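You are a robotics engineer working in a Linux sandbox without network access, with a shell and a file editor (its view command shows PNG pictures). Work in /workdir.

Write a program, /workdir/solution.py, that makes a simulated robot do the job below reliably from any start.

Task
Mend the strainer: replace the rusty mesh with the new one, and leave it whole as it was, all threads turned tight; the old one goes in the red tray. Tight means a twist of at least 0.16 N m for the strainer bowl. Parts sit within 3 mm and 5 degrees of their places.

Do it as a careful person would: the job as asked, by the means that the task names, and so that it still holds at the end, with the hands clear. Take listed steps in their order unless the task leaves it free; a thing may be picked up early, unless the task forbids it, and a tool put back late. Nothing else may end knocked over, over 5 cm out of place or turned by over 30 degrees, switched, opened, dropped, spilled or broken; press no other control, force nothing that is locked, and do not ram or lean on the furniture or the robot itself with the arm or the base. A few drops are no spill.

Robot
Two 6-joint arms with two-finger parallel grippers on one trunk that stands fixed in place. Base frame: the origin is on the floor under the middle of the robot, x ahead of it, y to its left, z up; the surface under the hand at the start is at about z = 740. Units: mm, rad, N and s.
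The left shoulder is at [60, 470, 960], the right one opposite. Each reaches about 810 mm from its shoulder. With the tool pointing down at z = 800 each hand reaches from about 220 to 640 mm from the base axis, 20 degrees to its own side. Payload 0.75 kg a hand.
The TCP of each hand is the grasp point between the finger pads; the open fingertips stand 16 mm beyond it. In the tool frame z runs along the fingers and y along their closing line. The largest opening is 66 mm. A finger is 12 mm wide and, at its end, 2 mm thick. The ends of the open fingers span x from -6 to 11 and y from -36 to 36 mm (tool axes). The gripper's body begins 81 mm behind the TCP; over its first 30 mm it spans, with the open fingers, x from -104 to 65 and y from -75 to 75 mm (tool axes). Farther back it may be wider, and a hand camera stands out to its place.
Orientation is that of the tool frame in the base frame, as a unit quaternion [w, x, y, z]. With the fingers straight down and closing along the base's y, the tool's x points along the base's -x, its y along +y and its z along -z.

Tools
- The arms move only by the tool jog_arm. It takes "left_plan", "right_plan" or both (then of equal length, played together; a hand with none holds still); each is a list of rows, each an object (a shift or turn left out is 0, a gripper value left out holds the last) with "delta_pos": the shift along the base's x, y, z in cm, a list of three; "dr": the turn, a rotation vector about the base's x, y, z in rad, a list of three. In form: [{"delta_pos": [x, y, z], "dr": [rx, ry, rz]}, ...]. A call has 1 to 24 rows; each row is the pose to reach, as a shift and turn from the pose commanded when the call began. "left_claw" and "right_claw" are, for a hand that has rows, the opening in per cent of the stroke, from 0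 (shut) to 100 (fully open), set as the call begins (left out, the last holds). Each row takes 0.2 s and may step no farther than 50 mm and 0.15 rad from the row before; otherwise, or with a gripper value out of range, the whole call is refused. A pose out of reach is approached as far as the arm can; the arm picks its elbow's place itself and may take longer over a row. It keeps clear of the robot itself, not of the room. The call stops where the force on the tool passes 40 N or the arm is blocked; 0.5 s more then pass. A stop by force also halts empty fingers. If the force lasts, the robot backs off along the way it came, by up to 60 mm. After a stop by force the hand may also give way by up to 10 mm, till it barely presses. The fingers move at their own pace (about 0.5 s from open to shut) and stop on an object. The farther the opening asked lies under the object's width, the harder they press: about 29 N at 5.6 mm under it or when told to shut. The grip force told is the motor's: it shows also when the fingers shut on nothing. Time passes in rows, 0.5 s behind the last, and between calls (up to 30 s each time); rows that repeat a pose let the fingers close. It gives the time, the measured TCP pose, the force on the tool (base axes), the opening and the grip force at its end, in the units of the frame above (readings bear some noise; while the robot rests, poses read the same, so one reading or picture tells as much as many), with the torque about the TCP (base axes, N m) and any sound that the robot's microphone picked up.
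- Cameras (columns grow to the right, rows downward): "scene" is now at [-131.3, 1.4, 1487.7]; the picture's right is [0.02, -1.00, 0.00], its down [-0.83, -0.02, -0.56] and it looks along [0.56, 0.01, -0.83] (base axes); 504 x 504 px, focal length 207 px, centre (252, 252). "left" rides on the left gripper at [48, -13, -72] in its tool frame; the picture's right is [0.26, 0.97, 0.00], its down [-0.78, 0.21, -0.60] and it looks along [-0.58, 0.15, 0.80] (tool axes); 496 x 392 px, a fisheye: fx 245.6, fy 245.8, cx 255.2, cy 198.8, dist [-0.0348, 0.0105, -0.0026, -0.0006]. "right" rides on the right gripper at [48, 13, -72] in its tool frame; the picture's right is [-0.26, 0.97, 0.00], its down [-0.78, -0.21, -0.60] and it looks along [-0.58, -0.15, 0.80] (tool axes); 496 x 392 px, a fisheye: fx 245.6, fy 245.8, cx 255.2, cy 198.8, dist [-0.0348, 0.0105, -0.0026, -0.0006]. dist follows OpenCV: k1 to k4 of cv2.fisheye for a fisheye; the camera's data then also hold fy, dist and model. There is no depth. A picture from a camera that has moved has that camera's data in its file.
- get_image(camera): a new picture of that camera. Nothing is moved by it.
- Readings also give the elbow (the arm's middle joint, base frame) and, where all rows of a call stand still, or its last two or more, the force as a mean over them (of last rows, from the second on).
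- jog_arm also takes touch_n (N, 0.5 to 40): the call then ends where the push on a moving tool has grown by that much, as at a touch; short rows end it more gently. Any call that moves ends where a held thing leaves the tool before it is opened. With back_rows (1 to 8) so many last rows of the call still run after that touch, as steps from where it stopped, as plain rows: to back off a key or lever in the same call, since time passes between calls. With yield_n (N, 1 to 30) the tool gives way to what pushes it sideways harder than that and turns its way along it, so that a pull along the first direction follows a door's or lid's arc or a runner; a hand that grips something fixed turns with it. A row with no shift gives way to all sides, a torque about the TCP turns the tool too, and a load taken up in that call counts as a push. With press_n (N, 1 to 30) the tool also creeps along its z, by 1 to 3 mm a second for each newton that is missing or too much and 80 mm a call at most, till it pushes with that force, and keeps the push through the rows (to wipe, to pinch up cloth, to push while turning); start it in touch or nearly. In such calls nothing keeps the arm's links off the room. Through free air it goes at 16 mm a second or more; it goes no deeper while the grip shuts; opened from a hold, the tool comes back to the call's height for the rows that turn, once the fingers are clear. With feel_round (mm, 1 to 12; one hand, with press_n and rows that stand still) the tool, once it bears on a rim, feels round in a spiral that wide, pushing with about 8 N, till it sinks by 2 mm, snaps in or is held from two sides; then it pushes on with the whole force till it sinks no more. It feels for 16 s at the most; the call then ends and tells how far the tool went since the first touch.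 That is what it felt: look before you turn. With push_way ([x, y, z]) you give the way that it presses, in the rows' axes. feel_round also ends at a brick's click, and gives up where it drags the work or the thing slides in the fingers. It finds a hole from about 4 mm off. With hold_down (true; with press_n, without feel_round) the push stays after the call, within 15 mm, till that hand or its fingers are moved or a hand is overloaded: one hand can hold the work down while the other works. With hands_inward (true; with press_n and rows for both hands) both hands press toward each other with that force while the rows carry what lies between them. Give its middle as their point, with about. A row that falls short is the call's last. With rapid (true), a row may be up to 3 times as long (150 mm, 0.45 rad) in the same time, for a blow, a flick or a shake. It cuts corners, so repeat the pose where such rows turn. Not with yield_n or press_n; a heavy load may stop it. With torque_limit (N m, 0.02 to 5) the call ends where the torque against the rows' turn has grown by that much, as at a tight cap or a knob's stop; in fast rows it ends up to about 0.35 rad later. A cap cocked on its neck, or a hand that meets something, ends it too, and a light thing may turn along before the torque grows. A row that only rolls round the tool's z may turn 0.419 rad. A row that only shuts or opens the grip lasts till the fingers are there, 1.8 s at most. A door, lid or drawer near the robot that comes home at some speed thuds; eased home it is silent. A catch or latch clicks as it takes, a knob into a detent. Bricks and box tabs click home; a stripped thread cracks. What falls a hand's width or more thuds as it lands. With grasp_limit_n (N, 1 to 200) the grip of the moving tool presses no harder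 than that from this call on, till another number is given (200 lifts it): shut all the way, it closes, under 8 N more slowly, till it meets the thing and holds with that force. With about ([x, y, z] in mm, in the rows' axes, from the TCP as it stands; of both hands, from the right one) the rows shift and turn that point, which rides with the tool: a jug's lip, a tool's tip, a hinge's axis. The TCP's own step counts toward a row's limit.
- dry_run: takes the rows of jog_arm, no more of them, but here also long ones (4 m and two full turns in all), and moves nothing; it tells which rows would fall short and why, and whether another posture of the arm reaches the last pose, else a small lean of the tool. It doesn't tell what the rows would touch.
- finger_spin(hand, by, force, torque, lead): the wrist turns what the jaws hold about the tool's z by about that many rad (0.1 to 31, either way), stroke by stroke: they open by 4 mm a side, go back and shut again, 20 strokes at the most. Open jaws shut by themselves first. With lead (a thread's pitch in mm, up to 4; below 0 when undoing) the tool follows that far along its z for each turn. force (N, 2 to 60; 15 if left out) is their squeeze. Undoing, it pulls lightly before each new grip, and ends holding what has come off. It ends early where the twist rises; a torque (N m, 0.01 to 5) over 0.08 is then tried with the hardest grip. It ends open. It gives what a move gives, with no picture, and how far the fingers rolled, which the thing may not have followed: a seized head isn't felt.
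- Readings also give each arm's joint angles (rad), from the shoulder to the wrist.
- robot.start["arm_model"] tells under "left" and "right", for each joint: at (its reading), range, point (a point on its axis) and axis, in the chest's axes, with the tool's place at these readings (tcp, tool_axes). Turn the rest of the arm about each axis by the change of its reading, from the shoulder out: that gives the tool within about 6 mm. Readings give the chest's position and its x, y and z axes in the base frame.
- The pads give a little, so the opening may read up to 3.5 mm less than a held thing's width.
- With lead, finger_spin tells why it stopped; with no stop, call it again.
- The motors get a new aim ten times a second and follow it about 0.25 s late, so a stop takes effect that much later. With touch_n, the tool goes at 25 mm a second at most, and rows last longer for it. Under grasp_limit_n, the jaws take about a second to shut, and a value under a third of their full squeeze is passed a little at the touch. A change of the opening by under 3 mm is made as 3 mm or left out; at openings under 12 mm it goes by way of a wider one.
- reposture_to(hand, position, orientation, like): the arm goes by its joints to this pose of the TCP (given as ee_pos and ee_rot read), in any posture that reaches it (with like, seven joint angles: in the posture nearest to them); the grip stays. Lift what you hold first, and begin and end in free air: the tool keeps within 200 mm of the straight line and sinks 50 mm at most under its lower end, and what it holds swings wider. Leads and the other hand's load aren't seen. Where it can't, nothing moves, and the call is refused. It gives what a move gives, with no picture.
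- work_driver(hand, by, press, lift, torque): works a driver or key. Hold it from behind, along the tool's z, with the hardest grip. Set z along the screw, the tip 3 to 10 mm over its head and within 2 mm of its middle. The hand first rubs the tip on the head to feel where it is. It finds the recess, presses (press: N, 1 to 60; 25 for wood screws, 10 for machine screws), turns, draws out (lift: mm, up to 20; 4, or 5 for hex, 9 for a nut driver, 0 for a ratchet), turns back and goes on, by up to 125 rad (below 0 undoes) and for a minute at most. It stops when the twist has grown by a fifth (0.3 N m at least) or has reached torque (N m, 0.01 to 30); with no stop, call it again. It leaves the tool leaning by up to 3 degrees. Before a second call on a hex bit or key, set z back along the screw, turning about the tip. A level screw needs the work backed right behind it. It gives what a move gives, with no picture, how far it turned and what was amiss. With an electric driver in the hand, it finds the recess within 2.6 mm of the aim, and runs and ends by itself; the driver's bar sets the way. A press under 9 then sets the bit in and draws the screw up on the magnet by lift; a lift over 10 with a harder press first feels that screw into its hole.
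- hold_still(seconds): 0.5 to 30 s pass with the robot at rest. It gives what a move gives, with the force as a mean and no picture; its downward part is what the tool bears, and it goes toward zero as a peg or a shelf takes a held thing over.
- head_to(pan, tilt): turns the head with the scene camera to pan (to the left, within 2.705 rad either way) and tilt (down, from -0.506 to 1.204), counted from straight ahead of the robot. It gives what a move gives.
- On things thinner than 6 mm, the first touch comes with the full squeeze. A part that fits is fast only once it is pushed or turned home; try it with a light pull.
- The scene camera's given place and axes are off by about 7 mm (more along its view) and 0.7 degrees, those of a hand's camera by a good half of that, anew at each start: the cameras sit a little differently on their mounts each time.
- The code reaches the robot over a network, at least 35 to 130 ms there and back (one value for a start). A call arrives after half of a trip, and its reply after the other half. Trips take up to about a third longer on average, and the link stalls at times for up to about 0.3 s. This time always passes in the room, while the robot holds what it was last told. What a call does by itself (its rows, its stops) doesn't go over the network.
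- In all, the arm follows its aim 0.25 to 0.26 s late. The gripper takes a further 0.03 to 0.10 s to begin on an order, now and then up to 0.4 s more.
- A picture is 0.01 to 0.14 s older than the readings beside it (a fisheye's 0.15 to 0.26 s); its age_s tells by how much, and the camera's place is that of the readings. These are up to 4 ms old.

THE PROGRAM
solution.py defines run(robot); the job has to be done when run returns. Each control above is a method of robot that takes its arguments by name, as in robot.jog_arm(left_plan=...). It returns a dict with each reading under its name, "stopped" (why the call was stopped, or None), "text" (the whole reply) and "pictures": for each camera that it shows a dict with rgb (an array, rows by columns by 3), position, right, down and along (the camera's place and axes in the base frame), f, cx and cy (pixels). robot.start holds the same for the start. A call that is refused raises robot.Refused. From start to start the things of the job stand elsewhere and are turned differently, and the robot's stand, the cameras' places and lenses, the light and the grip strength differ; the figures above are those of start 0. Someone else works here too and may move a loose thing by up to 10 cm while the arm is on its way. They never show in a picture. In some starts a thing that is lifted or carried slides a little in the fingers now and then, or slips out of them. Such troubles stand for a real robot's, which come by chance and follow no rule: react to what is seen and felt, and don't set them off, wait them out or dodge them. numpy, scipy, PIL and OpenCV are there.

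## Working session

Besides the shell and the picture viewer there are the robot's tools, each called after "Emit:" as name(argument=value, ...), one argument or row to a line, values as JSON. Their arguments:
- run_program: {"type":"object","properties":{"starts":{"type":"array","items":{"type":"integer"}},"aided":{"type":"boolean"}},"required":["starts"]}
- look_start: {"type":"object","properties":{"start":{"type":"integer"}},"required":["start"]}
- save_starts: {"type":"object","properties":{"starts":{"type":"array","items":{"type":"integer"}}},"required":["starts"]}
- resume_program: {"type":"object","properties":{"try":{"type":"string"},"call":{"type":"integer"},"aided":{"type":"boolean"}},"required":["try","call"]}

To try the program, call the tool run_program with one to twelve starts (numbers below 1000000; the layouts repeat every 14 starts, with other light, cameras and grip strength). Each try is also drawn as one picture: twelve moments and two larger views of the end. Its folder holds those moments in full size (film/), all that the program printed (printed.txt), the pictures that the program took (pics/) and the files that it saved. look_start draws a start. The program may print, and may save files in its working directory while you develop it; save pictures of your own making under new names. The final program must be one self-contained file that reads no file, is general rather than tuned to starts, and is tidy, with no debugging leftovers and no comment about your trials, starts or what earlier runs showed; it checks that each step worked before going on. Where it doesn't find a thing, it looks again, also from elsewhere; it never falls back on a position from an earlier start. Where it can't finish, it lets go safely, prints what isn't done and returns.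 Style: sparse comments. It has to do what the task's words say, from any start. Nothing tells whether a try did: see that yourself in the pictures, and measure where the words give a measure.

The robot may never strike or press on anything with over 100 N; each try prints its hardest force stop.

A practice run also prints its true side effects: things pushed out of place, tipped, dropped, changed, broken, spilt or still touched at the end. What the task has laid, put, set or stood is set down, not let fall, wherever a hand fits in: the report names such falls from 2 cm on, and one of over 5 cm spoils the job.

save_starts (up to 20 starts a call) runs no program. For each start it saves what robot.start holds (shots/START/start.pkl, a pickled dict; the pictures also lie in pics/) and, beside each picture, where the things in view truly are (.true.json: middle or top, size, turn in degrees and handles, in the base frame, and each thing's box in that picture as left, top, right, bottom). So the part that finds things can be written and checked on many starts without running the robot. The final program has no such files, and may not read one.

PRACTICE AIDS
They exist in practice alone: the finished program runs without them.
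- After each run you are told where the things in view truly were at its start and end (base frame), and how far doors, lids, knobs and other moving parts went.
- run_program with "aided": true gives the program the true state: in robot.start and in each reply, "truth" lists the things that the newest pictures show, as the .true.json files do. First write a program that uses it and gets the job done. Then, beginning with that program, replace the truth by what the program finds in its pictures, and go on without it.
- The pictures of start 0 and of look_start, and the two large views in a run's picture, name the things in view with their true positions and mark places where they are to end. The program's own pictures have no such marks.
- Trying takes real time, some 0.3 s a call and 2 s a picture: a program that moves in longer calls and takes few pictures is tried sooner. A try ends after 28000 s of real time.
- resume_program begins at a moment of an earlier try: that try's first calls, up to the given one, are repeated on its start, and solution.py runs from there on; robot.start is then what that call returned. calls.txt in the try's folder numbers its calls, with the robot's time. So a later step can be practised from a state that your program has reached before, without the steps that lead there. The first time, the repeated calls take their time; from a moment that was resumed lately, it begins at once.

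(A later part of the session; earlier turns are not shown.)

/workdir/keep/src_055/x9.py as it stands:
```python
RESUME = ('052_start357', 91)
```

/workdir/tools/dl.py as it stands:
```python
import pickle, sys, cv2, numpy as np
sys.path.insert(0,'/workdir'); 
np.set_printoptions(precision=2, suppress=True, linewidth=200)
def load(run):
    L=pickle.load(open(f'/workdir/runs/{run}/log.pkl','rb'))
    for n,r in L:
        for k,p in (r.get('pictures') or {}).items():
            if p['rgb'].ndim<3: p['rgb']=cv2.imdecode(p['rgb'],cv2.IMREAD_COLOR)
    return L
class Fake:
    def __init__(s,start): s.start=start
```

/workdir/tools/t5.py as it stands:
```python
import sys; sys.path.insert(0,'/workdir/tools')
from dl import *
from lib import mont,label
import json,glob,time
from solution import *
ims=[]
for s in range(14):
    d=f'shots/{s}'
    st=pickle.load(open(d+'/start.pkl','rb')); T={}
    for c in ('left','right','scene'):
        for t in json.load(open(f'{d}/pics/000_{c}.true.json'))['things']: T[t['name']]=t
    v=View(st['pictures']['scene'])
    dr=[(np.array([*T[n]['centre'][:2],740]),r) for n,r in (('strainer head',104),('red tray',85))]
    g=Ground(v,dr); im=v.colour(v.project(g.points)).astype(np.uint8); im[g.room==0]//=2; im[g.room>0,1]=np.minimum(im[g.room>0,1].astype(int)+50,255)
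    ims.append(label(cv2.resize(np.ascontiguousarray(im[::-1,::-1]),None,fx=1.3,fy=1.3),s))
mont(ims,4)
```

```bash
cd /workdir && ls && wc -l src/*.py && cat build.sh
```

```text
__pycache__
build.sh
keep
old
pics
runs
sets
shots
solution.py
src
start0
tools
    83 src/10_geometry.py
   489 src/20_vision.py
   136 src/30_shapes.py
   289 src/40_arm.py
   304 src/50_bench.py
   284 src/60_hands.py
   420 src/70_job.py
    61 src/dev_base.py
    81 src/dev_proxy.py
     1 src/none.py
    23 src/x1.py
    12 src/x10.py
     9 src/x11.py
    16 src/x2.py
    24 src/x3.py
    19 src/x4.py
    14 src/x5.py
     7 src/x6.py
     6 src/x7.py
     2 src/x8.py
     1 src/x9.py
  2281 total
#!/bin/sh
# usage: build.sh [dev files...]   (no arguments: production build without note lines)
cd /workdir
if [ $# -gt 0 ]; then cat src/[0-9][0-9]_*.py src/dev_proxy.py > solution.py; for f in "$@"; do cat src/$f.py >> solution.py; done
else cat src/[0-9][0-9]_*.py | grep -v -E '^ *note\(' > solution.py; fi
python3 -m py_compile solution.py
```

```bash
cd /workdir && cat src/60_hands.py
```

```text
# ---------------------------------------------------------------- picking and placing

GRIPS = sorted((0.6 * abs(tilt - 0.28) + 0.2 * abs(swing), tilt, swing)
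               for tilt in (-0.5, -0.25, *np.arange(0, 0.78, 0.07)) for swing in (0, 0.5, -0.5, 1, -1, 1.5, -1.5))
STEEPEST, LEAN = 0.78, 0.62
BACKWARD = math.sin(STEEPEST + 0.08)


class Handler(Bench):
    """Picking parts up, standing them upright and setting them down."""

    def grip_pose(self, arm, part, T, tilt, swing=0.0):
        point = apply(T, (part.hold + 5 * abs(math.sin(tilt))) * Z)
        return hand_pose(point, arm.outward(point) + swing, tilt, T[:3, 2])

    def best_grip(self, arm, part, place, later, routed=False):
        """How well (above 0 if at all) the arm takes the part at place and holds it at later places; tilt; swing."""
        best = (-99, -99, 0.0, 0.0)
        for cost, tilt, swing in GRIPS:
            if 1 - cost < best[0]:
                break
            G = self.grip_pose(arm, part, pose(place), tilt, swing)
            gap = self.hands_apart(G) / 2.5 if part in self.stack else self.clearance(G, part)
            worth = min(arm.comfort(G), (gap - 4) / 16)
            if worth - cost > best[0]:
                poses = [self.grip_pose(arm, part, pose(p), tilt) for p in later]
                worth = min(worth, *map(arm.comfort, poses + [shifted(G, 60 * Z)] * (part not in self.stack)))
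            if worth - cost > best[0] and (not routed or worth < 0 or self.way(arm, G)):
                best = worth - cost, worth, tilt, swing
        return best[1:]

    def head_places(self, part):
        return [apply(self.H, z * Z) for z in (part.seat, part.clear + 15)]

    def handiness(self, part, place):
        """How well the right hand can take the part from there to the head: above 0 if at all."""
        worth, tilt, _ = self.best_grip(self.right, part, place, self.head_places(part))
        return min(worth - 0.2, (0.6 - tilt) / 0.3, 1 + 5 * tilt)

    def places(self, part, arm, margin, anywhere=False):
        """Bare places for a part, in the arm's reach and apart from the others: the handy ones, or those first."""
        points = self.ground.points[::4, ::4].reshape(-1, 3)
        room, depth = (grid[::4, ::4].ravel() for grid in (self.ground.room, self.ground.depth))
        room = np.min([room] + [apart(points, place) - radius for place, radius, _ in self.obstacles(part)], 0)
        room -= max(part.radius, part.height / 2 * self.lays(arm))
        fit = (room > margin) & (depth > 85) & self.ground.open_at(points)
        fit &= np.abs(apart(points, arm.shoulder) - 470) < 210
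        for other in self.loose_parts(part):
            berth = 63 + margin * (1 if other.upright else 5)
            fit &= apart(points, other.middle) > berth + part.radius + other.radius
        for place in part.shunned:
            fit &= apart(points, place) > 50
        stretch = np.maximum(apart(points, self.right.shoulder) - 590, 0)
        cost = apart(points, self.H[:3, 3]) - 4 * np.minimum(room, 60) + 3 * stretch
        found = [k for k in np.argsort(cost) if fit[k]]
        handy = np.zeros(len(points))
        handy[found[:120]] = [self.handiness(part, points[k]) for k in found[:120]]
        cost += 1e3 * (handy < 0.2) - 300 * np.minimum(handy, 0.8)
        return [points[k] for k in sorted(found, key=cost.__getitem__) if anywhere or handy[k] >= 0.2]

    def align(self, arm, goal, tolerance, point=TIP, tries=3, upward=2.5):
        """Look and move until the hand is at the pose that goal makes of a picture."""
        for k in range(tries + 1):
            G = goal(arm.look())
            miss = arm.miss(G, point)
            twist = np.linalg.norm(turn_of(G[:3, :3] @ arm.tool[:3, :3].T))
            note("align", miss, twist * 57.3)
            there = flat(miss) < tolerance and abs(miss[2]) < max(upward, tolerance) and twist < 0.02 * tolerance
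            if there or k == tries:
                return G
            tolerance += 0.12 * (k > 1)
            if flat(miss) > 25:
                self.travel(arm, G)
            else:
                arm.move(G)

    def hover(self, arm, part, grip):
        """Bring the open fingers over a part; grip gives the tool's pose for a pose of the part."""
        if part in self.stack:
            part.T = self.H @ pose(part.level * Z)
        arm.grip(part.span + 24)
        top = part.T[2, 3] + (part.height if part.upright else part.radius)
        above = top + 22 - apply(grip(part.T), TIP)[2]
        self.travel(arm, arm.in_reach(shifted(grip(part.T), (above + 8) * Z)))
        self.align(arm, lambda view: arm.in_reach(shifted(grip(self.see_part(view, part)), above * Z)), 3.5, upward=12)

    def pick(self, arm, part, grip):
        try:
            self.hover(arm, part, grip)
            arm.move(grip(part.T))
            self.align(arm, lambda view: grip(self.see_part(view, part)), 1.2, upward=1.5, tries=16)
            if not arm.close_on(part.span):
                raise Trouble(f"the fingers missed the {part.name}")
        except Trouble:
            if part in self.stack:
                self.head_lost = True
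            else:
                part.doubt()
            raise
        arm.held, arm.grasp, part.failures = part, inverse(arm.tool) @ part.T, []
        view = arm.look()
        self.see_held(arm, view)
        return view

    def pick_upright(self, arm, part, later):
        """Take a standing part with a grip that also serves at the later places."""
        place = apply(self.H, part.level * Z) if part in self.stack else part.T[:3, 3]
        _, tilt, swing = self.best_grip(arm, part, place, later, routed=True)
        note("grip", part.name, _, tilt, swing)
        return self.pick(arm, part, lambda T: self.grip_pose(arm, part, T, tilt, swing))

    def rise(self, arm, by):
        arm.move(arm.in_reach(shifted(arm.tool, by * Z)), step=15)

    def release(self, arm):
        part = arm.held
        part.T = arm.tool @ arm.grasp
        arm.relax()
        arm.grip(arm.span + 20)
        arm.held = None
        self.rise(arm, part.T[2, 3] + part.height + 22 - apply(arm.tool, TIP)[2])

    def holding_at(self, arm, place, axis=Z, swing=0.0):
        """The tool's pose that has the held part's foot at place, the hand swung that far from facing outward.

        The part stands along axis, or as nearly so as the hand can tilt; where that is too little, it lies.
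        """
        yaw, tilt = arm.outward(place) + swing, math.acos(-arm.grasp[2, 2])
        if tilt < STEEPEST + 0.08:
            G = aligned(arm.tool @ arm.grasp, axis) @ inverse(arm.grasp)
            R = turn(wrap(yaw - facing(G)) * axis) @ G[:3, :3]
        elif arm.grasp[0, 2] > BACKWARD:
            R = attitude(yaw, min(STEEPEST, arm.held.lying_pitch - tilt))
        else:
            R = attitude(yaw, min(STEEPEST, tilt - arm.held.lying_pitch * self.lays(arm)))
        return pose(place - R @ arm.grasp[:3, 3], R)

    def lays(self, arm):
        """Whether the held part is too far from upright in the fingers to be stood up."""
        return arm.held is not None and (arm.grasp[0, 2] > BACKWARD
                                         or math.acos(-arm.grasp[2, 2]) > arm.held.lying_pitch - 0.3)

    def resting_at(self, arm, place, swing):
        """The tool's pose that has the held part's middle over place and its lowest point as high."""
        G = self.holding_at(arm, place, swing=swing)
        axis = (G @ arm.grasp)[:3, 2]
        lowest = min(z * axis[2] - r * flat(axis) for r, z in arm.held.shape.rims)
        return shifted(G, -at_height(axis * arm.held.height / 2, lowest))

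    def set_down(self, arm, place, swing):
        """Lower the held part until the hand lags behind its aim, and let go."""
        part, lag = arm.held, 0.0

        def holding(height):
            return self.resting_at(arm, place + height * Z, swing)

        self.travel(arm, holding(35))
        self.see_held(arm, arm.look())
        for height in (18, 9, *range(0, -25, -3)):
            arm.move(holding(height), step=5, free=False)
            before, lag = lag, -arm.miss(holding(height), arm.grasp[:3, 3])[2]
            note("down", height, lag)
            if lag > max(2.5, before + 1):
                if height + lag > 8:
                    self.see_held(arm, arm.look())
                if -arm.miss(holding(0), arm.grasp[:3, 3])[2] < 8 + 4 * (lag > 6):
                    laid = self.lays(arm)
                    self.release(arm)
                    if not laid:
                        part.T = pose(place) @ pose(R=aligned(part.T)[:3, :3])
                    return self.see_part(arm.look(), part)
                if lag > 12:
                    break
        part.shunned.append(place)
        raise Trouble(f"the {part.name} did not touch down")

    def fallen_grip(self, part, T, lean, roll=0.0, bank=0.0):
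        """The tool's pose for taking a fallen part at T: leaning over its top, rolled, and banked about its axis."""
        along = T[:3, 2] if flat(T[:3, 2]) > 0.5 else T[:3, 0]
        G = hand_pose(apply(T, part.waist[0] * Z), bearing(along) + roll, -lean, tip=TIP - (3.5 if bank else 7) * Z)
        return T @ pose(R=turn(bank * Z)) @ inverse(T) @ G

    def ease(self, arm, part, G):
        """Above 0 where the arm can take a fallen part with the tool at G."""
        tips = apply(G, TIP + np.outer([-1, 1], (part.waist[1] / 2 + 13) * Y))
        return min(arm.comfort(G), arm.comfort(shifted(G, 45 * Z)), self.clearance(G, part) / 10,
                   (tips[:, 2].min() - TABLE + 4) / 8)

    def choose(self, arm, places, gap):
        """The first of the places at which the arm can set the held part down with ease, and the hand's swing there.

        A part that has to be laid down is to point so that it can be stood up next.
        """
        part, lays = arm.held, self.lays(arm)
        swings = (0.9, -0.9, 2.2, -2.2, 1.6, -1.6, 0) if lays else (0, 0.7, -0.7, 1.2, -1.2)
        for count, least, then in (15, 0.75, 0.55), (None, 0.75, 0.55), (None, 0.3, 0.1), (None, 0.1, -np.inf):
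            for swing, place in itertools.product(swings, places[:count]):
                G = self.resting_at(arm, place, swing)
                if lays and self.ease(arm, part, self.fallen_grip(part, G @ arm.grasp, LEAN)) < then:
                    continue
                if (all(arm.comfort(shifted(G, up * Z)) > least for up in (-6, 35, 70))
                        and self.clearance(G, part) > gap and self.way(arm, shifted(G, -20 * Z))):
                    note("park", place, swing, least, lays)
                    return place, swing
        raise Trouble(f"there is no room to put the {part.name} down")

    def park(self, arm):
        """Set the held part down on a bare, handy place; on a cramped or unhandy one if need be."""
        def choice():
            for margin, gap in (22, 12), (0, 8):
                with contextlib.suppress(Trouble):
                    return self.choose(arm, self.places(arm.held, arm, margin, anywhere=self.lays(arm)), gap)
            return self.choose(arm, self.places(arm.held, arm, 0, anywhere=True), 4)

        self.set_down(arm, *choice())

    def erect(self, part):
        """Take a fallen part with the hand leaning over its top, and stand it up; False if no hand can get at it.

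        A part that does not allow that is taken in some other way and laid down so that it does.
        """
        ways = [part.T]
        if part.shape is TUBE:
            ways += [part.T @ pose(part.height * Z, turn(math.pi * X))]
        elif part.T[2, 2] < -0.9:
            ways += [part.T @ pose(R=turn(k * math.pi / 4 * Z)) for k in range(1, 8)]

        def merit(T, arm, lean, roll, bank):
            G = self.fallen_grip(part, T, lean, roll, bank)
            ease, twist = self.ease(arm, part, G), abs(wrap(facing(G) - arm.outward(part.middle)))
            gain = 0.6 if lean == LEAN else -0.2 * abs(lean)
            return (ease > 0.1) * (1 + ease + gain - 0.7 * abs(bank) - 0.05 * twist)

        options = [(T, arm, lean, roll, bank) for T in ways for arm in self.arms
                   for lean, roll in ((LEAN, 0), (0, 0), (0, math.pi), (0.3, 0), (-0.3, 0), (-0.6, 0), (-0.6, math.pi))
                   for bank in (0, 0.28, -0.28, 0.55, -0.55)]
        for T, arm, *style in sorted(options, key=lambda option: -merit(*option)):
            if merit(T, arm, *style) > 0 and self.way(arm, self.fallen_grip(part, T, *style)):
                note("erect", part.name, arm.side, merit(T, arm, *style), style)
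                part.T = T
                self.pick(arm, part, lambda T: self.fallen_grip(part, T, *style))
                self.rise(arm, 40)
                self.park(arm)
                return True
        return False

    def shift(self, part):
        """Carry a standing part to a handy place; False if neither hand can."""
        here, options = part.T[:3, 3], []
        for arm in self.arms:
            for place in self.places(part, arm, 0)[:8] if flat(here - arm.shoulder) < 760 else []:
                options.append((self.best_grip(arm, part, here, [place], routed=True)[0], arm, place))
        worth, arm, place = max(options, key=lambda option: min(option[0], 0.75), default=(0, None, None))
        note("shift", part.name, worth, arm and arm.side)
        if worth > 0:
            self.pick_upright(arm, part, [place])
            self.rise(arm, 30)
            self.park(arm)
        return worth > 0

    def bring_near(self, part):
        """Stand the part on a handy place, or else move its nearest neighbour that can be moved; False if none can."""
        others = [other for other in self.loose_parts(part) if other is not self.old]
        for one in [part] + sorted(others, key=lambda other: flat(other.middle - part.middle)):
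            if one is not part:
                one.shunned.append(one.middle)
            if self.shift(one) if one.upright else self.erect(one):
                return True
        return False

    def make_handy(self, part):
        def handy(least):
            return part.upright and self.handiness(part, part.T[:3, 3]) >= least

        if part.T is None:
            self.locate(part)
        for k in range(5):
            if handy(-0.04 * k) or not self.bring_near(part):
                break
        if not handy(-0.2):
            part.doubt()
            raise Trouble(f"the {part.name} cannot be brought within the right hand's reach")
```

```bash
cd /workdir && cat src/70_job.py
```

```text
# ---------------------------------------------------------------- the job

THREAD = 6 * math.pi
ROLL = 2.8
STIFF, TIGHT = 0.42, 0.5


class Job(Handler):
    def __init__(self, robot):
        super().__init__(robot)
        self.screwed = THREAD

    def see_both(self, view):
        """Measure the held part and the head in one picture."""
        part = self.right.held
        self.see_held(self.right, view)
        self.see_head(view, [] if part in self.stack else [(part.shape, part.T)])
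        note("rel", part.name, (inverse(self.H) @ part.T)[:3, 3])

    def count_as_on(self, part):
        """Note that the part now rests loosely on the head."""
        self.stack.append(part)
        part.level = part.loose
        if part is self.bowl:
            self.screwed = 0.0

    def count_turn(self, by):
        self.screwed = max(0.0, self.screwed + by)
        self.bowl.level = np.interp(self.screwed, [0, THREAD], [self.bowl.loose, self.bowl.seat])

    def foot_height(self):
        return apply(inverse(self.H) @ self.right.tool, self.right.grasp[:3, 3])[2]

    def lift_clear(self, part):
        """Draw the held part straight up along the head's axis."""
        arm = self.right
        for height in (part.entry + 4, part.clear + 15):
            if self.foot_height() < height - 3:
                rel = inverse(self.H) @ arm.tool @ arm.grasp
                G = shifted(arm.tool, self.H[:3, :3] @ (height * Z - apply(rel, part.hold * Z) + part.hold * Z))
                arm.move(arm.in_reach(G), step=8, free=False)
                note("lifted", height - self.foot_height())

    def steady(self, part):
        """Hold the head down by a corner of its plate with the left hand, well away from the part."""
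        arm, above = self.left, apply(self.H, (part.level + part.hold + 90) * Z)

        def worth(G):
            gap = np.linalg.norm(apply(G, HAND) - above, axis=1).min()
            return min(1, 2 * arm.comfort(G), self.clearance(G, fingers=SHUT) / 10) * min(gap, 140)

        poses = [hand_pose(corner, arm.outward(corner) + swing, tilt) @ pose(R=turn(roll * Z))
                 for corner in apply(grounded(self.H), rectangle(71, 46, PLATE))
                 for swing in (0, 0.4, -0.4, 0.8, -0.8, 1.2, -1.2) for tilt in (0.45, 0.6, 0.75, 0.3)
                 for roll in (1.6, -1.6, 2.6, -2.6)]
        poses = [G for G in sorted(poses, key=worth, reverse=True)[:20] if worth(G) > 50 and self.way(arm, G)]
        if not poses:
            raise Trouble("the left hand cannot get at the strainer's plate")
        note("steady", worth(poses[0]), apply(inverse(grounded(self.H)) @ poses[0], TIP), math.acos(-poses[0][2, 2]))
        arm.grip(0)
        self.travel(arm, shifted(poses[0], 15 * Z))
        self.steadied = True
        arm.move(shifted(poses[0], -3 * Z), step=4, free=False)
        for force in (5, 10, 15):
            arm.push(-force * Z)
            note("bear", arm.miss(poses[0], TIP))
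        if abs(arm.miss(poses[0], TIP)[2]) > 9:
            raise Trouble("the left hand missed the strainer's plate")

    def let_up(self):
        if self.steadied:
            self.rest(self.right)
            self.rest(self.left)
            self.steadied = False

    def unsnap(self):
        """Pull at a snapped part harder and harder; False if it holds, or brings the head up with it."""
        arm, start = self.right, self.foot_height()
        heavy, give = (21, 5) if self.steadied else (15, 1.5)
        self.link.sounds = ""
        for force in np.arange(3.5, 34, 2.5):
            arm.push(force * Z)
            risen = self.foot_height() - start
            note("pull", force, risen)
            if "pop" in self.link.sounds or force < heavy and risen > 5:
                return True
            if force > heavy and risen > give:
                break
        return False

    def comes_free(self):
        """Lift a loose part a little, and a little more; False if it stays down."""
        G, start = self.right.tool, self.foot_height()
        for height in (8, 12, 16):
            self.right.move(shifted(G, height * Z), step=3, free=False)
            note("pull", height, self.foot_height() - start)
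            if self.foot_height() > start + 5:
                return True
        return False

    def take_off(self, part, later=()):
        arm = self.right
        if part.stuck:
            self.steady(part)
        self.see_both(self.pick_upright(arm, part, [*self.head_places(part), *later]))
        if not (self.unsnap() if part.snaps else self.comes_free()):
            arm.push(-2 * Z)
            part.stuck = part.snaps
            if part is self.bowl:
                self.count_turn(1.0)
            raise Trouble(f"the {part.name} does not come off")
        self.stack.remove(part)
        self.see_both(arm.look())
        self.lift_clear(part)
        self.let_up()

    def remove(self, part):
        if part in self.stack:
            self.take_off(part)
            self.park(self.right)

    def grip_bowl(self, roll):
        """Turn the open hand to this roll, centre it on the bowl and shut it."""
        arm = self.right

        def centred(view):
            R = aligned(arm.tool, -Z)[:3, :3]
            return arm.in_reach(pose(apply(self.see_head(view), (SEAT + 60) * Z), R))

        arm.grip(arm.STROKE)
        arm.roll(roll - arm.q[5])
        self.align(arm, centred, 1.5, np.zeros(3), upward=7)
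        if not arm.close_on(self.bowl.width):
            self.head_lost = True
            raise Trouble("the fingers missed the bowl")

    def reach_for_bowl(self):
        arm = self.right

        def grip(T):
            point = apply(T, 60 * Z)
            return arm.in_reach(pose(point, attitude(arm.outward(point))))

        self.hover(arm, self.bowl, grip)
        arm.move(grip(self.bowl.T))

    def leave_bowl(self):
        self.right.relax()
        self.right.grip(self.right.STROKE)
        self.right.roll(-self.right.q[5])
        self.rise(self.right, 75)

    def undo_stroke(self, gently):
        """Turn the bowl back by one stroke; gives the turn, or 0 if the bowl resists.

        Once loose it is held lightly, since a hard grip makes the head walk over the table.
        """
        arm = self.right
        self.grip_bowl(ROLL)
        before = arm.q[5]
        try:
            if gently and arm.roll(-0.45, 0.05) > STIFF:
                return 0.0
            note("squeeze", self.link.readings["right_finger_force"], arm.width)
            arm.grip(0, squeeze=8)
            note("squeeze", self.link.readings["right_finger_force"], arm.width)
            arm.roll(-ROLL - arm.q[5], 0.3, torque_limit=STIFF)
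        except Stopped:
            return 0.0
        finally:
            self.count_turn(arm.q[5] - before)
        return before - arm.q[5]

    def unscrew(self):
        self.reach_for_bowl()
        needed, done = self.screwed + 3, 0.0
        while done < needed:
            turned = self.undo_stroke(gently=not done)
            note("stroke", turned, self.link.readings["right_moment"][2])
            if not turned:
                break
            done += turned
        self.leave_bowl()

    def remove_bowl(self):
        if self.bowl in self.stack and self.screwed > 0:
            self.unscrew()
        self.remove(self.bowl)

    def in_tray(self, part):
        return part in self.loose_parts() and in_rectangle(part.middle, self.tray.T, 55, 45)

    def tray_floor(self):
        return at_height(self.tray.T[:3, 3], TABLE + 4)

    def discard(self):
        arm, part = self.right, self.old
        if self.in_tray(part):
            return
        (self.take_off if part in self.stack else self.take_up)(part, [self.tray_floor()])
        for _ in range(3):
            place, swing = self.choose(arm, [self.tray_floor()], -10)
            self.travel(arm, self.holding_at(arm, place + 50 * Z, swing=swing))
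            view = arm.look()
            if self.sees_tray(view, [(part.shape, self.see_held(arm, view))]):
                break
            self.tray.T = self.scan(self.tray)[1]
        else:
            raise Trouble("the tray is not where it seems to be")
        self.set_down(arm, self.tray_floor(), swing)
        if not self.in_tray(part):
            raise Trouble("the rusty mesh is not in the tray")

    def take_up(self, part, later=()):
        self.make_handy(part)
        self.pick_upright(self.right, part, later or self.head_places(part))
        self.rise(self.right, 30)

    def hold_over(self, height, tolerance):
        """Bring the held part's foot onto the head's axis at this height."""
        arm = self.right

        def goal(view=None):
            if view:
                self.see_both(view)
            return self.holding_at(arm, apply(self.H, height * Z), self.H[:3, 2])

        arm.move(goal())
        self.align(arm, goal, tolerance, arm.grasp[:3, 3])

    def lower_onto(self, part):
        """Lower the held part in stages, circling wider and wider where it sticks; True once it is down."""
        arm = self.right
        stages = {max(height, part.loose - 3) for height in (part.entry - 6, part.entry - 15, 0)}
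        for stage in sorted(stages, reverse=True):
            rel = inverse(self.H) @ arm.tool @ arm.grasp
            guided = rel[2, 3] < part.entry
            step = at_height(-apply(rel, guided * part.hold * Z), stage - rel[2, 3])
            goal = shifted(arm.tool, self.H[:3, :3] @ step)
            for radius in (0, 2, 3.5) if guided else (0, 2, 3.5, 5):
                circle = [shifted(goal, radius * heading(k * math.pi / 5)) for k in range(11 if radius else 0)]
                arm.move(*circle, goal, step=6, free=False)
                note("work", stage, radius, self.foot_height())
                if self.foot_height() < max(stage + 3, part.loose + (4.5 if part.snaps else 2)):
                    break
            if self.foot_height() > max(stage + 3, part.loose + 4.5):
                return False
            self.see_both(arm.look())
        return True

    def put_on(self, part):
        arm = self.right
        self.take_up(part)
        self.travel(arm, self.holding_at(arm, apply(self.H, (part.clear + 20) * Z)))
        self.hold_over(part.clear + 12, 2.5)
        for _ in range(3):
            self.hold_over(part.entry + 5, 1.3)
            if self.lower_onto(part):
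                return self.count_as_on(part)
            self.see_both(arm.look())
        raise Trouble(f"the {part.name} does not go on")

    def press_home(self, part):
        """Press the gripped part harder and harder until it snaps in; else try it with a light pull."""
        arm = self.right
        self.link.sounds = ""
        for force in np.arange(5, 31, 2.5):
            arm.push(-force * Z)
            note("press", force, self.foot_height())
            if "snap" in self.link.sounds:
                return
        home = self.foot_height()
        arm.push(4 * Z)
        if self.foot_height() > home + 2.5:
            arm.push(-2 * Z)
            raise Trouble(f"the {part.name} does not snap in")

    def fit(self, part):
        arm = self.right
        if part not in self.stack:
            self.put_on(part)
        elif part.snaps:
            self.pick_upright(arm, part, self.head_places(part))
        if part.snaps:
            self.press_home(part)
            part.level = part.seat
        if arm.held:
            self.release(arm)
        self.check_stack(arm.look())

    def screw_stroke(self):
        """Turn the bowl on by one stroke, the slower the nearer the thread's end; True once it is tight."""
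        arm, twist, firm = self.right, 0.0, 0.0
        self.grip_bowl(-ROLL)
        arm.push(-3 * Z)
        while arm.q[5] < ROLL - (0 if twist > 0.15 else 0.1):
            before = arm.q[5]
            step = 0.03 if twist > 0.15 else 0.12 if self.screwed > THREAD - 1.8 else 0.9
            twist = arm.roll(min(step, ROLL + 0.05 - before), 0.3)
            self.count_turn(arm.q[5] - before)
            firm = firm + step if twist > 0.15 else 0.0
            note("screw", self.screwed, twist)
            if twist > TIGHT or firm > 0.8 and twist > 0.25:
                return True
        return False

    def fit_bowl(self):
        if self.bowl not in self.stack:
            self.fit(self.bowl)
        self.reach_for_bowl()
        tight = False
        while not tight and self.screwed < THREAD + 14:
            tight = self.screw_stroke()
        self.leave_bowl()
        if not tight or self.screwed < THREAD - 3:
            self.remove_bowl()
            raise Trouble("the bowl did not take the thread")

    def finish(self):
        self.locate_head()
        if self.stack != [self.new, self.keeper, self.bowl, self.cover]:
            raise Trouble("the strainer is not whole")
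        view = self.look_down(self.old.middle, 50, 110)
        if not self.sees_tray(view, [(TUBE, self.see_part(view, self.old))]):
            self.tray.T = self.scan(self.tray)[1]
        self.discard()
        for arm in self.arms:
            self.rest(arm)

    def free_hands(self):
        """Leave both hands empty and up, with what they held set down."""
        for arm in self.arms:
            part = arm.held
            if part and arm.width < 5:
                part.T, part.lost, arm.held = arm.tool @ arm.grasp, True, None
            elif part in self.stack:
                self.release(arm)
            elif part:
                if not arm.holds:
                    arm.count_as_slid()
                if flat(arm.tool[:3, 3] - self.H[:3, 3]) < 50:
                    self.lift_clear(part)
                self.let_up()
                self.park(arm)
            if apply(arm.tool, TIP)[2] < TABLE + 200:
                arm.grip(arm.STROKE)
                self.rise(arm, TABLE + 200 - apply(arm.tool, TIP)[2])
            self.let_up()

    def lies_seated(self, part):
        """Whether a part that was lost near the head has dropped onto its seat."""
        if part.T is None or flat(part.middle - self.H[:3, 3]) > 200:
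            return False
        view = self.look_down(self.H[:3, 3], 70, 190)
        T = self.see_head(view, [(part.shape, self.H @ pose(part.loose * Z))]) @ pose(part.loose * Z)
        fit = track(view, part, T, 3, lean=0.03)
        note("seated", fit.p - T[:3, 3], fit.score, fit.weakest)
        return fit.weakest > 0.62 and np.linalg.norm(fit.p - T[:3, 3]) < 8

    def recover(self):
        """Free the hands and find again whatever has moved."""
        self.free_hands()
        if not self.surveyed:
            self.survey()
        if self.head_lost:
            self.locate_head()
        for part in self.parts:
            if part.lost and part not in self.stack:
                if self.lies_seated(part):
                    self.count_as_on(part)
                else:
                    self.locate(part)
            part.lost = False

    def attempt(self, name, step):
        for retry in range(6):
            try:
                if retry:
                    self.recover()
                step()
                return True
            except Trouble as trouble:
                print(f"While {name}: {trouble}.")
        return False

    def give_up(self):
        try:
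            self.free_hands()
            for arm in self.arms:
                self.rest(arm)
        except Trouble as trouble:
            print(f"While letting go: {trouble}.")

    def steps(self):
        return [("finding the strainer", self.survey),
                ("sighting it with the left hand", lambda: self.calibrate(self.left)),
                ("sighting it with the right hand", lambda: self.calibrate(self.right)),
                ("fetching the new mesh", lambda: self.make_handy(self.new)),
                ("taking off the cover", lambda: self.remove(self.cover)),
                ("taking off the bowl", self.remove_bowl),
                ("taking off the keeper", lambda: self.remove(self.keeper)),
                ("putting the rusty mesh in the tray", self.discard),
                ("putting on the new mesh", lambda: self.fit(self.new)),
                ("pressing on the keeper", lambda: self.fit(self.keeper)),
                ("screwing on the bowl", self.fit_bowl),
                ("pressing on the cover", lambda: self.fit(self.cover)),
                ("checking the work", self.finish)]


def run(robot):
    job = Job(robot)
    steps = job.steps()
    for k, (name, step) in enumerate(steps):
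        if not job.attempt(name, step):
            job.give_up()
            print("Not done:", "; ".join(name for name, _ in steps[k:]) + ".")
            return
    print("The strainer is mended.")
```

```bash
cd /workdir && cat tools/plan2.py; cat /tmp/t5.py; cat src/x11.py src/x9.py
```

```text
"""offline: one part falls / is moved anywhere near; then the whole rebuild is planned (no vision, ideal moves)"""
import sys; sys.path.insert(0,'/workdir/tools')
src=open('/workdir/tools/plan.py').read().split("rng=np.random")[0]; exec(src)
import glob, multiprocessing as mp
RUNS=['035_start198','041_start339']+['046_start%d'%k for k in (340,341,342,343,345,346,348,349,350,351)]+['035_start204','035_start207','055_start374','055_start366']
def case(a):
    run,seed=a; rng=np.random.default_rng([seed,int(run[-3:])])
    cks=sorted(int(f.split('_')[-1][:-4]) for f in glob.glob(f'/workdir/runs/{run}/ck_*'))
    j=job_at(run,cks[8]); order=[j.new,j.keeper,j.bowl,j.cover]; part=order[rng.choice(4,p=[.15,.15,.35,.35] if seed<100 else [.4,.4,.1,.1])]; up=rng.random()<(.2 if seed<100 else 1); p0=part.T[:3,3]
    if not up: p0=p0+rng.random()*(j.H[:3,3]-p0)
    for _ in range(300):
        p=S.at_height(p0,740)+(rng.uniform(60,100) if up else rng.uniform(30,190))*S.heading(rng.uniform(-3.14,3.14))
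        T=S.pose(R=S.turn(rng.uniform(-3,3)*S.Z))@part.rests[0 if up else -1]; part.T=S.shifted(T,S.at_height(p-S.apply(T,part.height/2*S.Z),0))
        pts=S.apply(part.T,S.on_axis(0,part.height)); g=np.clip(np.rint((p-j.ground.CORNER)[:2]/5).astype(int),0,[135,279])
        if pts[:,0].min()>max(175,j.ground.front-45) and j.ground.open_at(p[None])[0] and (j.ground.depth[g[0],g[1]]>50 or p[1]>100) and all(np.hypot(*(pts-c)[:,:2].T).min()>r+part.radius-4 for c,r,_ in j.obstacles(part)): break
    LOG.clear(); T0=part.T; r=''
    for q in order:
        LOG.append(q.name[:3])
        try:
            j.make_handy(q); j.pick_upright(j.right,q,j.head_places(q)); j.rise(j.right,30); j.travel(j.right,j.holding_at(j.right,S.apply(j.H,(q.clear+20)*S.Z))); j.right.held=None; j.stack.append(q)
        except S.Trouble as e: r=' XX '+str(e)[:50]; break
    return run,seed,part.name,np.round(p[:2]),np.round(T0[:3,2],1),list(LOG),r
if __name__=='__main__':
    if sys.argv[1][0]=='0' and '_' in sys.argv[1]:
        real=job_at
        def job_at(*a):
            j=real(*a); S.note=lambda *a: print(*[np.round(x,2) if isinstance(x,(float,np.ndarray)) else x for x in a]); print([(p.name,np.round(p.middle[:2])) for p in j.loose_parts()],j.H[:2,3],j.ground.front); return j
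        print(case((sys.argv[1],int(sys.argv[2])))); sys.exit()
    with mp.Pool(int(sys.argv[3]) if len(sys.argv)>3 else 2) as P:
        bad=n=moves=0
        for o in P.imap(case,[(r,s) for r in RUNS for s in range(int(sys.argv[1]),int(sys.argv[2]))]):
            n+=1; bad+=bool(o[-1]); moves+=len(o[5])-8
            if o[-1] or len(o[5])>11: print(*o[:5],','.join(o[5]),o[6],flush=True)
        print(bad,n,moves)
import sys; sys.path.insert(0,'/workdir/tools')
import plan2 as P; S=P.S; import numpy as np, math
run,seed=sys.argv[1],int(sys.argv[2])
J=[]
real=P.job_at
def job_at(*a):
    j=real(*a); J.append(j); S.note=lambda *a: print('   ',*[np.round(x,2) if isinstance(x,(float,np.ndarray)) else x for x in a]); return j
P.job_at=job_at
o=P.case((run,seed)); print(o); j=J[0]
print([(p.name,np.round(p.middle[:2]),np.round(p.T[:3,2],1)) for p in j.loose_parts()],j.H[:2,3],round(S.bearing(j.H[:3,0]),2),j.ground.front)
part=[p for p in j.parts if p.name==o[2]][0]
part.lost=False
if part in j.loose_parts():
  res=[]
  for arm in j.arms:
    for lean in (.62,.45,.3,.15,0,-.15,-.3,-.45,-.6,-.75):
      for roll in (0,math.pi):
        for bank in (0,.28,-.28,.55,-.55,.75,-.75):
            G=j.fallen_grip(part,part.T,lean,roll,bank)
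            tips = S.apply(G, S.TIP + np.outer([-1, 1], (part.waist[1] / 2 + 13) * S.Y))
            res.append((round(j.ease(arm,part,G),2),arm.side,lean,round(roll),bank,'comf',round(arm.comfort(G),2),round(arm.comfort(S.shifted(G,45*S.Z)),2),'slack',round(arm.slack(G)),'clear',round(j.clearance(G,part)),'tip',round(tips[:,2].min()-740),G,arm))
  res.sort(key=lambda r:-r[0])
  for r in res[:5]: print(*r[:-2],bool(j.way(r[-1],r[-2])))
plain_body = body
def body(job):
    job.link.readings.update({k: v for k, v in PROXY._r.start.items() if k != 'pictures'})
    steps = job.steps(); name, step = steps[job.done]; first = [1]
    def once():
        if first: first.pop(); raise Trouble('forced')
        step()
    steps[job.done] = name, once; Job.steps = lambda job: steps
    plain_body(job)
RESUME = ('055_start368', 159)
```

```bash
cd /workdir && export OMP_NUM_THREADS=1 && nproc && (python3 /tmp/t5.py 035_start204 6 > /tmp/a.txt 2>&1 & python3 /tmp/t5.py 055_start366 6 > /tmp/b.txt 2>&1; wait); cut -c1-260 /tmp/a.txt | head -50; echo; cut -c1-260 /tmp/b.txt | head -50
```

```text
1
    grip new mesh 1.0 0.21 0
    grip keeper 1.0 0.28 0
    grip bowl 1.0 0.28 0
    erect cover left 1.6 [-0.6, 0, 0.28]
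    park [490.  60. 740.] 0.9 0.1 True
    erect cover left 1.84 [-0.6, 0, 0]
    park [490.  60. 740.] 0.9 0.1 True
    erect cover left 1.84 [-0.6, 0, 0]
    park [490.  60. 740.] 0.9 0.1 True
    erect cover left 1.84 [-0.6, 0, 0]
    park [490.  60. 740.] 0.9 0.1 True
    erect cover left 1.84 [-0.6, 0, 0]
    park [490.  60. 740.] 0.9 0.1 True
('035_start204', 6, 'cover', array([463.,  50.]), array([-0.8, -0.5,  0. ]), ['new', 'r12', 'kee', 'r16', 'bow', 'r16', 'cov', 'l124', 'l124', 'l124', 'l124', 'l124'], " XX the cover cannot be brought within the right hand'")
[('rusty mesh', array([ 386., -320.]), array([0., 0., 1.]))] [376.4 -66.5] 2.51 235.0
1.0 left 0.62 3 0 comf 1.0 1.0 slack 61 clear 12 tip 23 True
1.0 left 0.62 3 -0.28 comf 1.0 1.0 slack 101 clear 22 tip 20 True
1.0 left 0.45 3 0 comf 1.0 1.0 slack 44 clear 18 tip 23 True
1.0 left 0.45 3 -0.28 comf 1.0 1.0 slack 87 clear 33 tip 20 True
1.0 left 0.3 3 -0.28 comf 1.0 1.0 slack 71 clear 44 tip 19 True

    grip new mesh 1.0 0.28 0
    erect keeper right 1.43 [-0.3, 0, 0]
    park [ 290. -220.  740.] 0.9 0.3 True
    erect keeper right 1.9 [-0.3, 0, 0]
    park [ 290. -220.  740.] 0.9 0.3 True
    erect keeper right 1.9 [-0.3, 0, 0]
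    park [ 290. -220.  740.] 0.9 0.3 True
    erect keeper right 1.9 [-0.3, 0, 0]
    park [ 290. -220.  740.] 0.9 0.3 True
    erect keeper right 1.9 [-0.3, 0, 0]
    park [ 290. -220.  740.] 0.9 0.3 True
('055_start366', 6, 'keeper', array([ 514., -101.]), array([-0.5,  0.7, -0.5]), ['new', 'r16', 'kee', 'r134', 'r134', 'r134', 'r134', 'r134'], ' XX the keeper cannot be brought within the right hand')
[('rusty mesh', array([ 373., -350.]), array([0., 0., 1.])), ('bowl', array([ 551., -400.]), array([ 0., -0.,  1.])), ('cover', array([ 530., -260.]), array([-0.,  0.,  1.]))] [ 384.5 -104.4] 0.63 230.0
1.0 right 0.15 3 0 comf 1.0 1.0 slack 291 clear 17 tip 6 True
1.0 right 0 3 0 comf 1.0 1.0 slack 273 clear 16 tip 6 True
1.0 right -0.15 3 0 comf 1.0 1.0 slack 254 clear 14 tip 6 True
1.0 right -0.3 0 0 comf 1.0 1.0 slack 303 clear 16 tip 6 True
1.0 right -0.45 0 0 comf 1.0 1.0 slack 315 clear 15 tip 6 True
```

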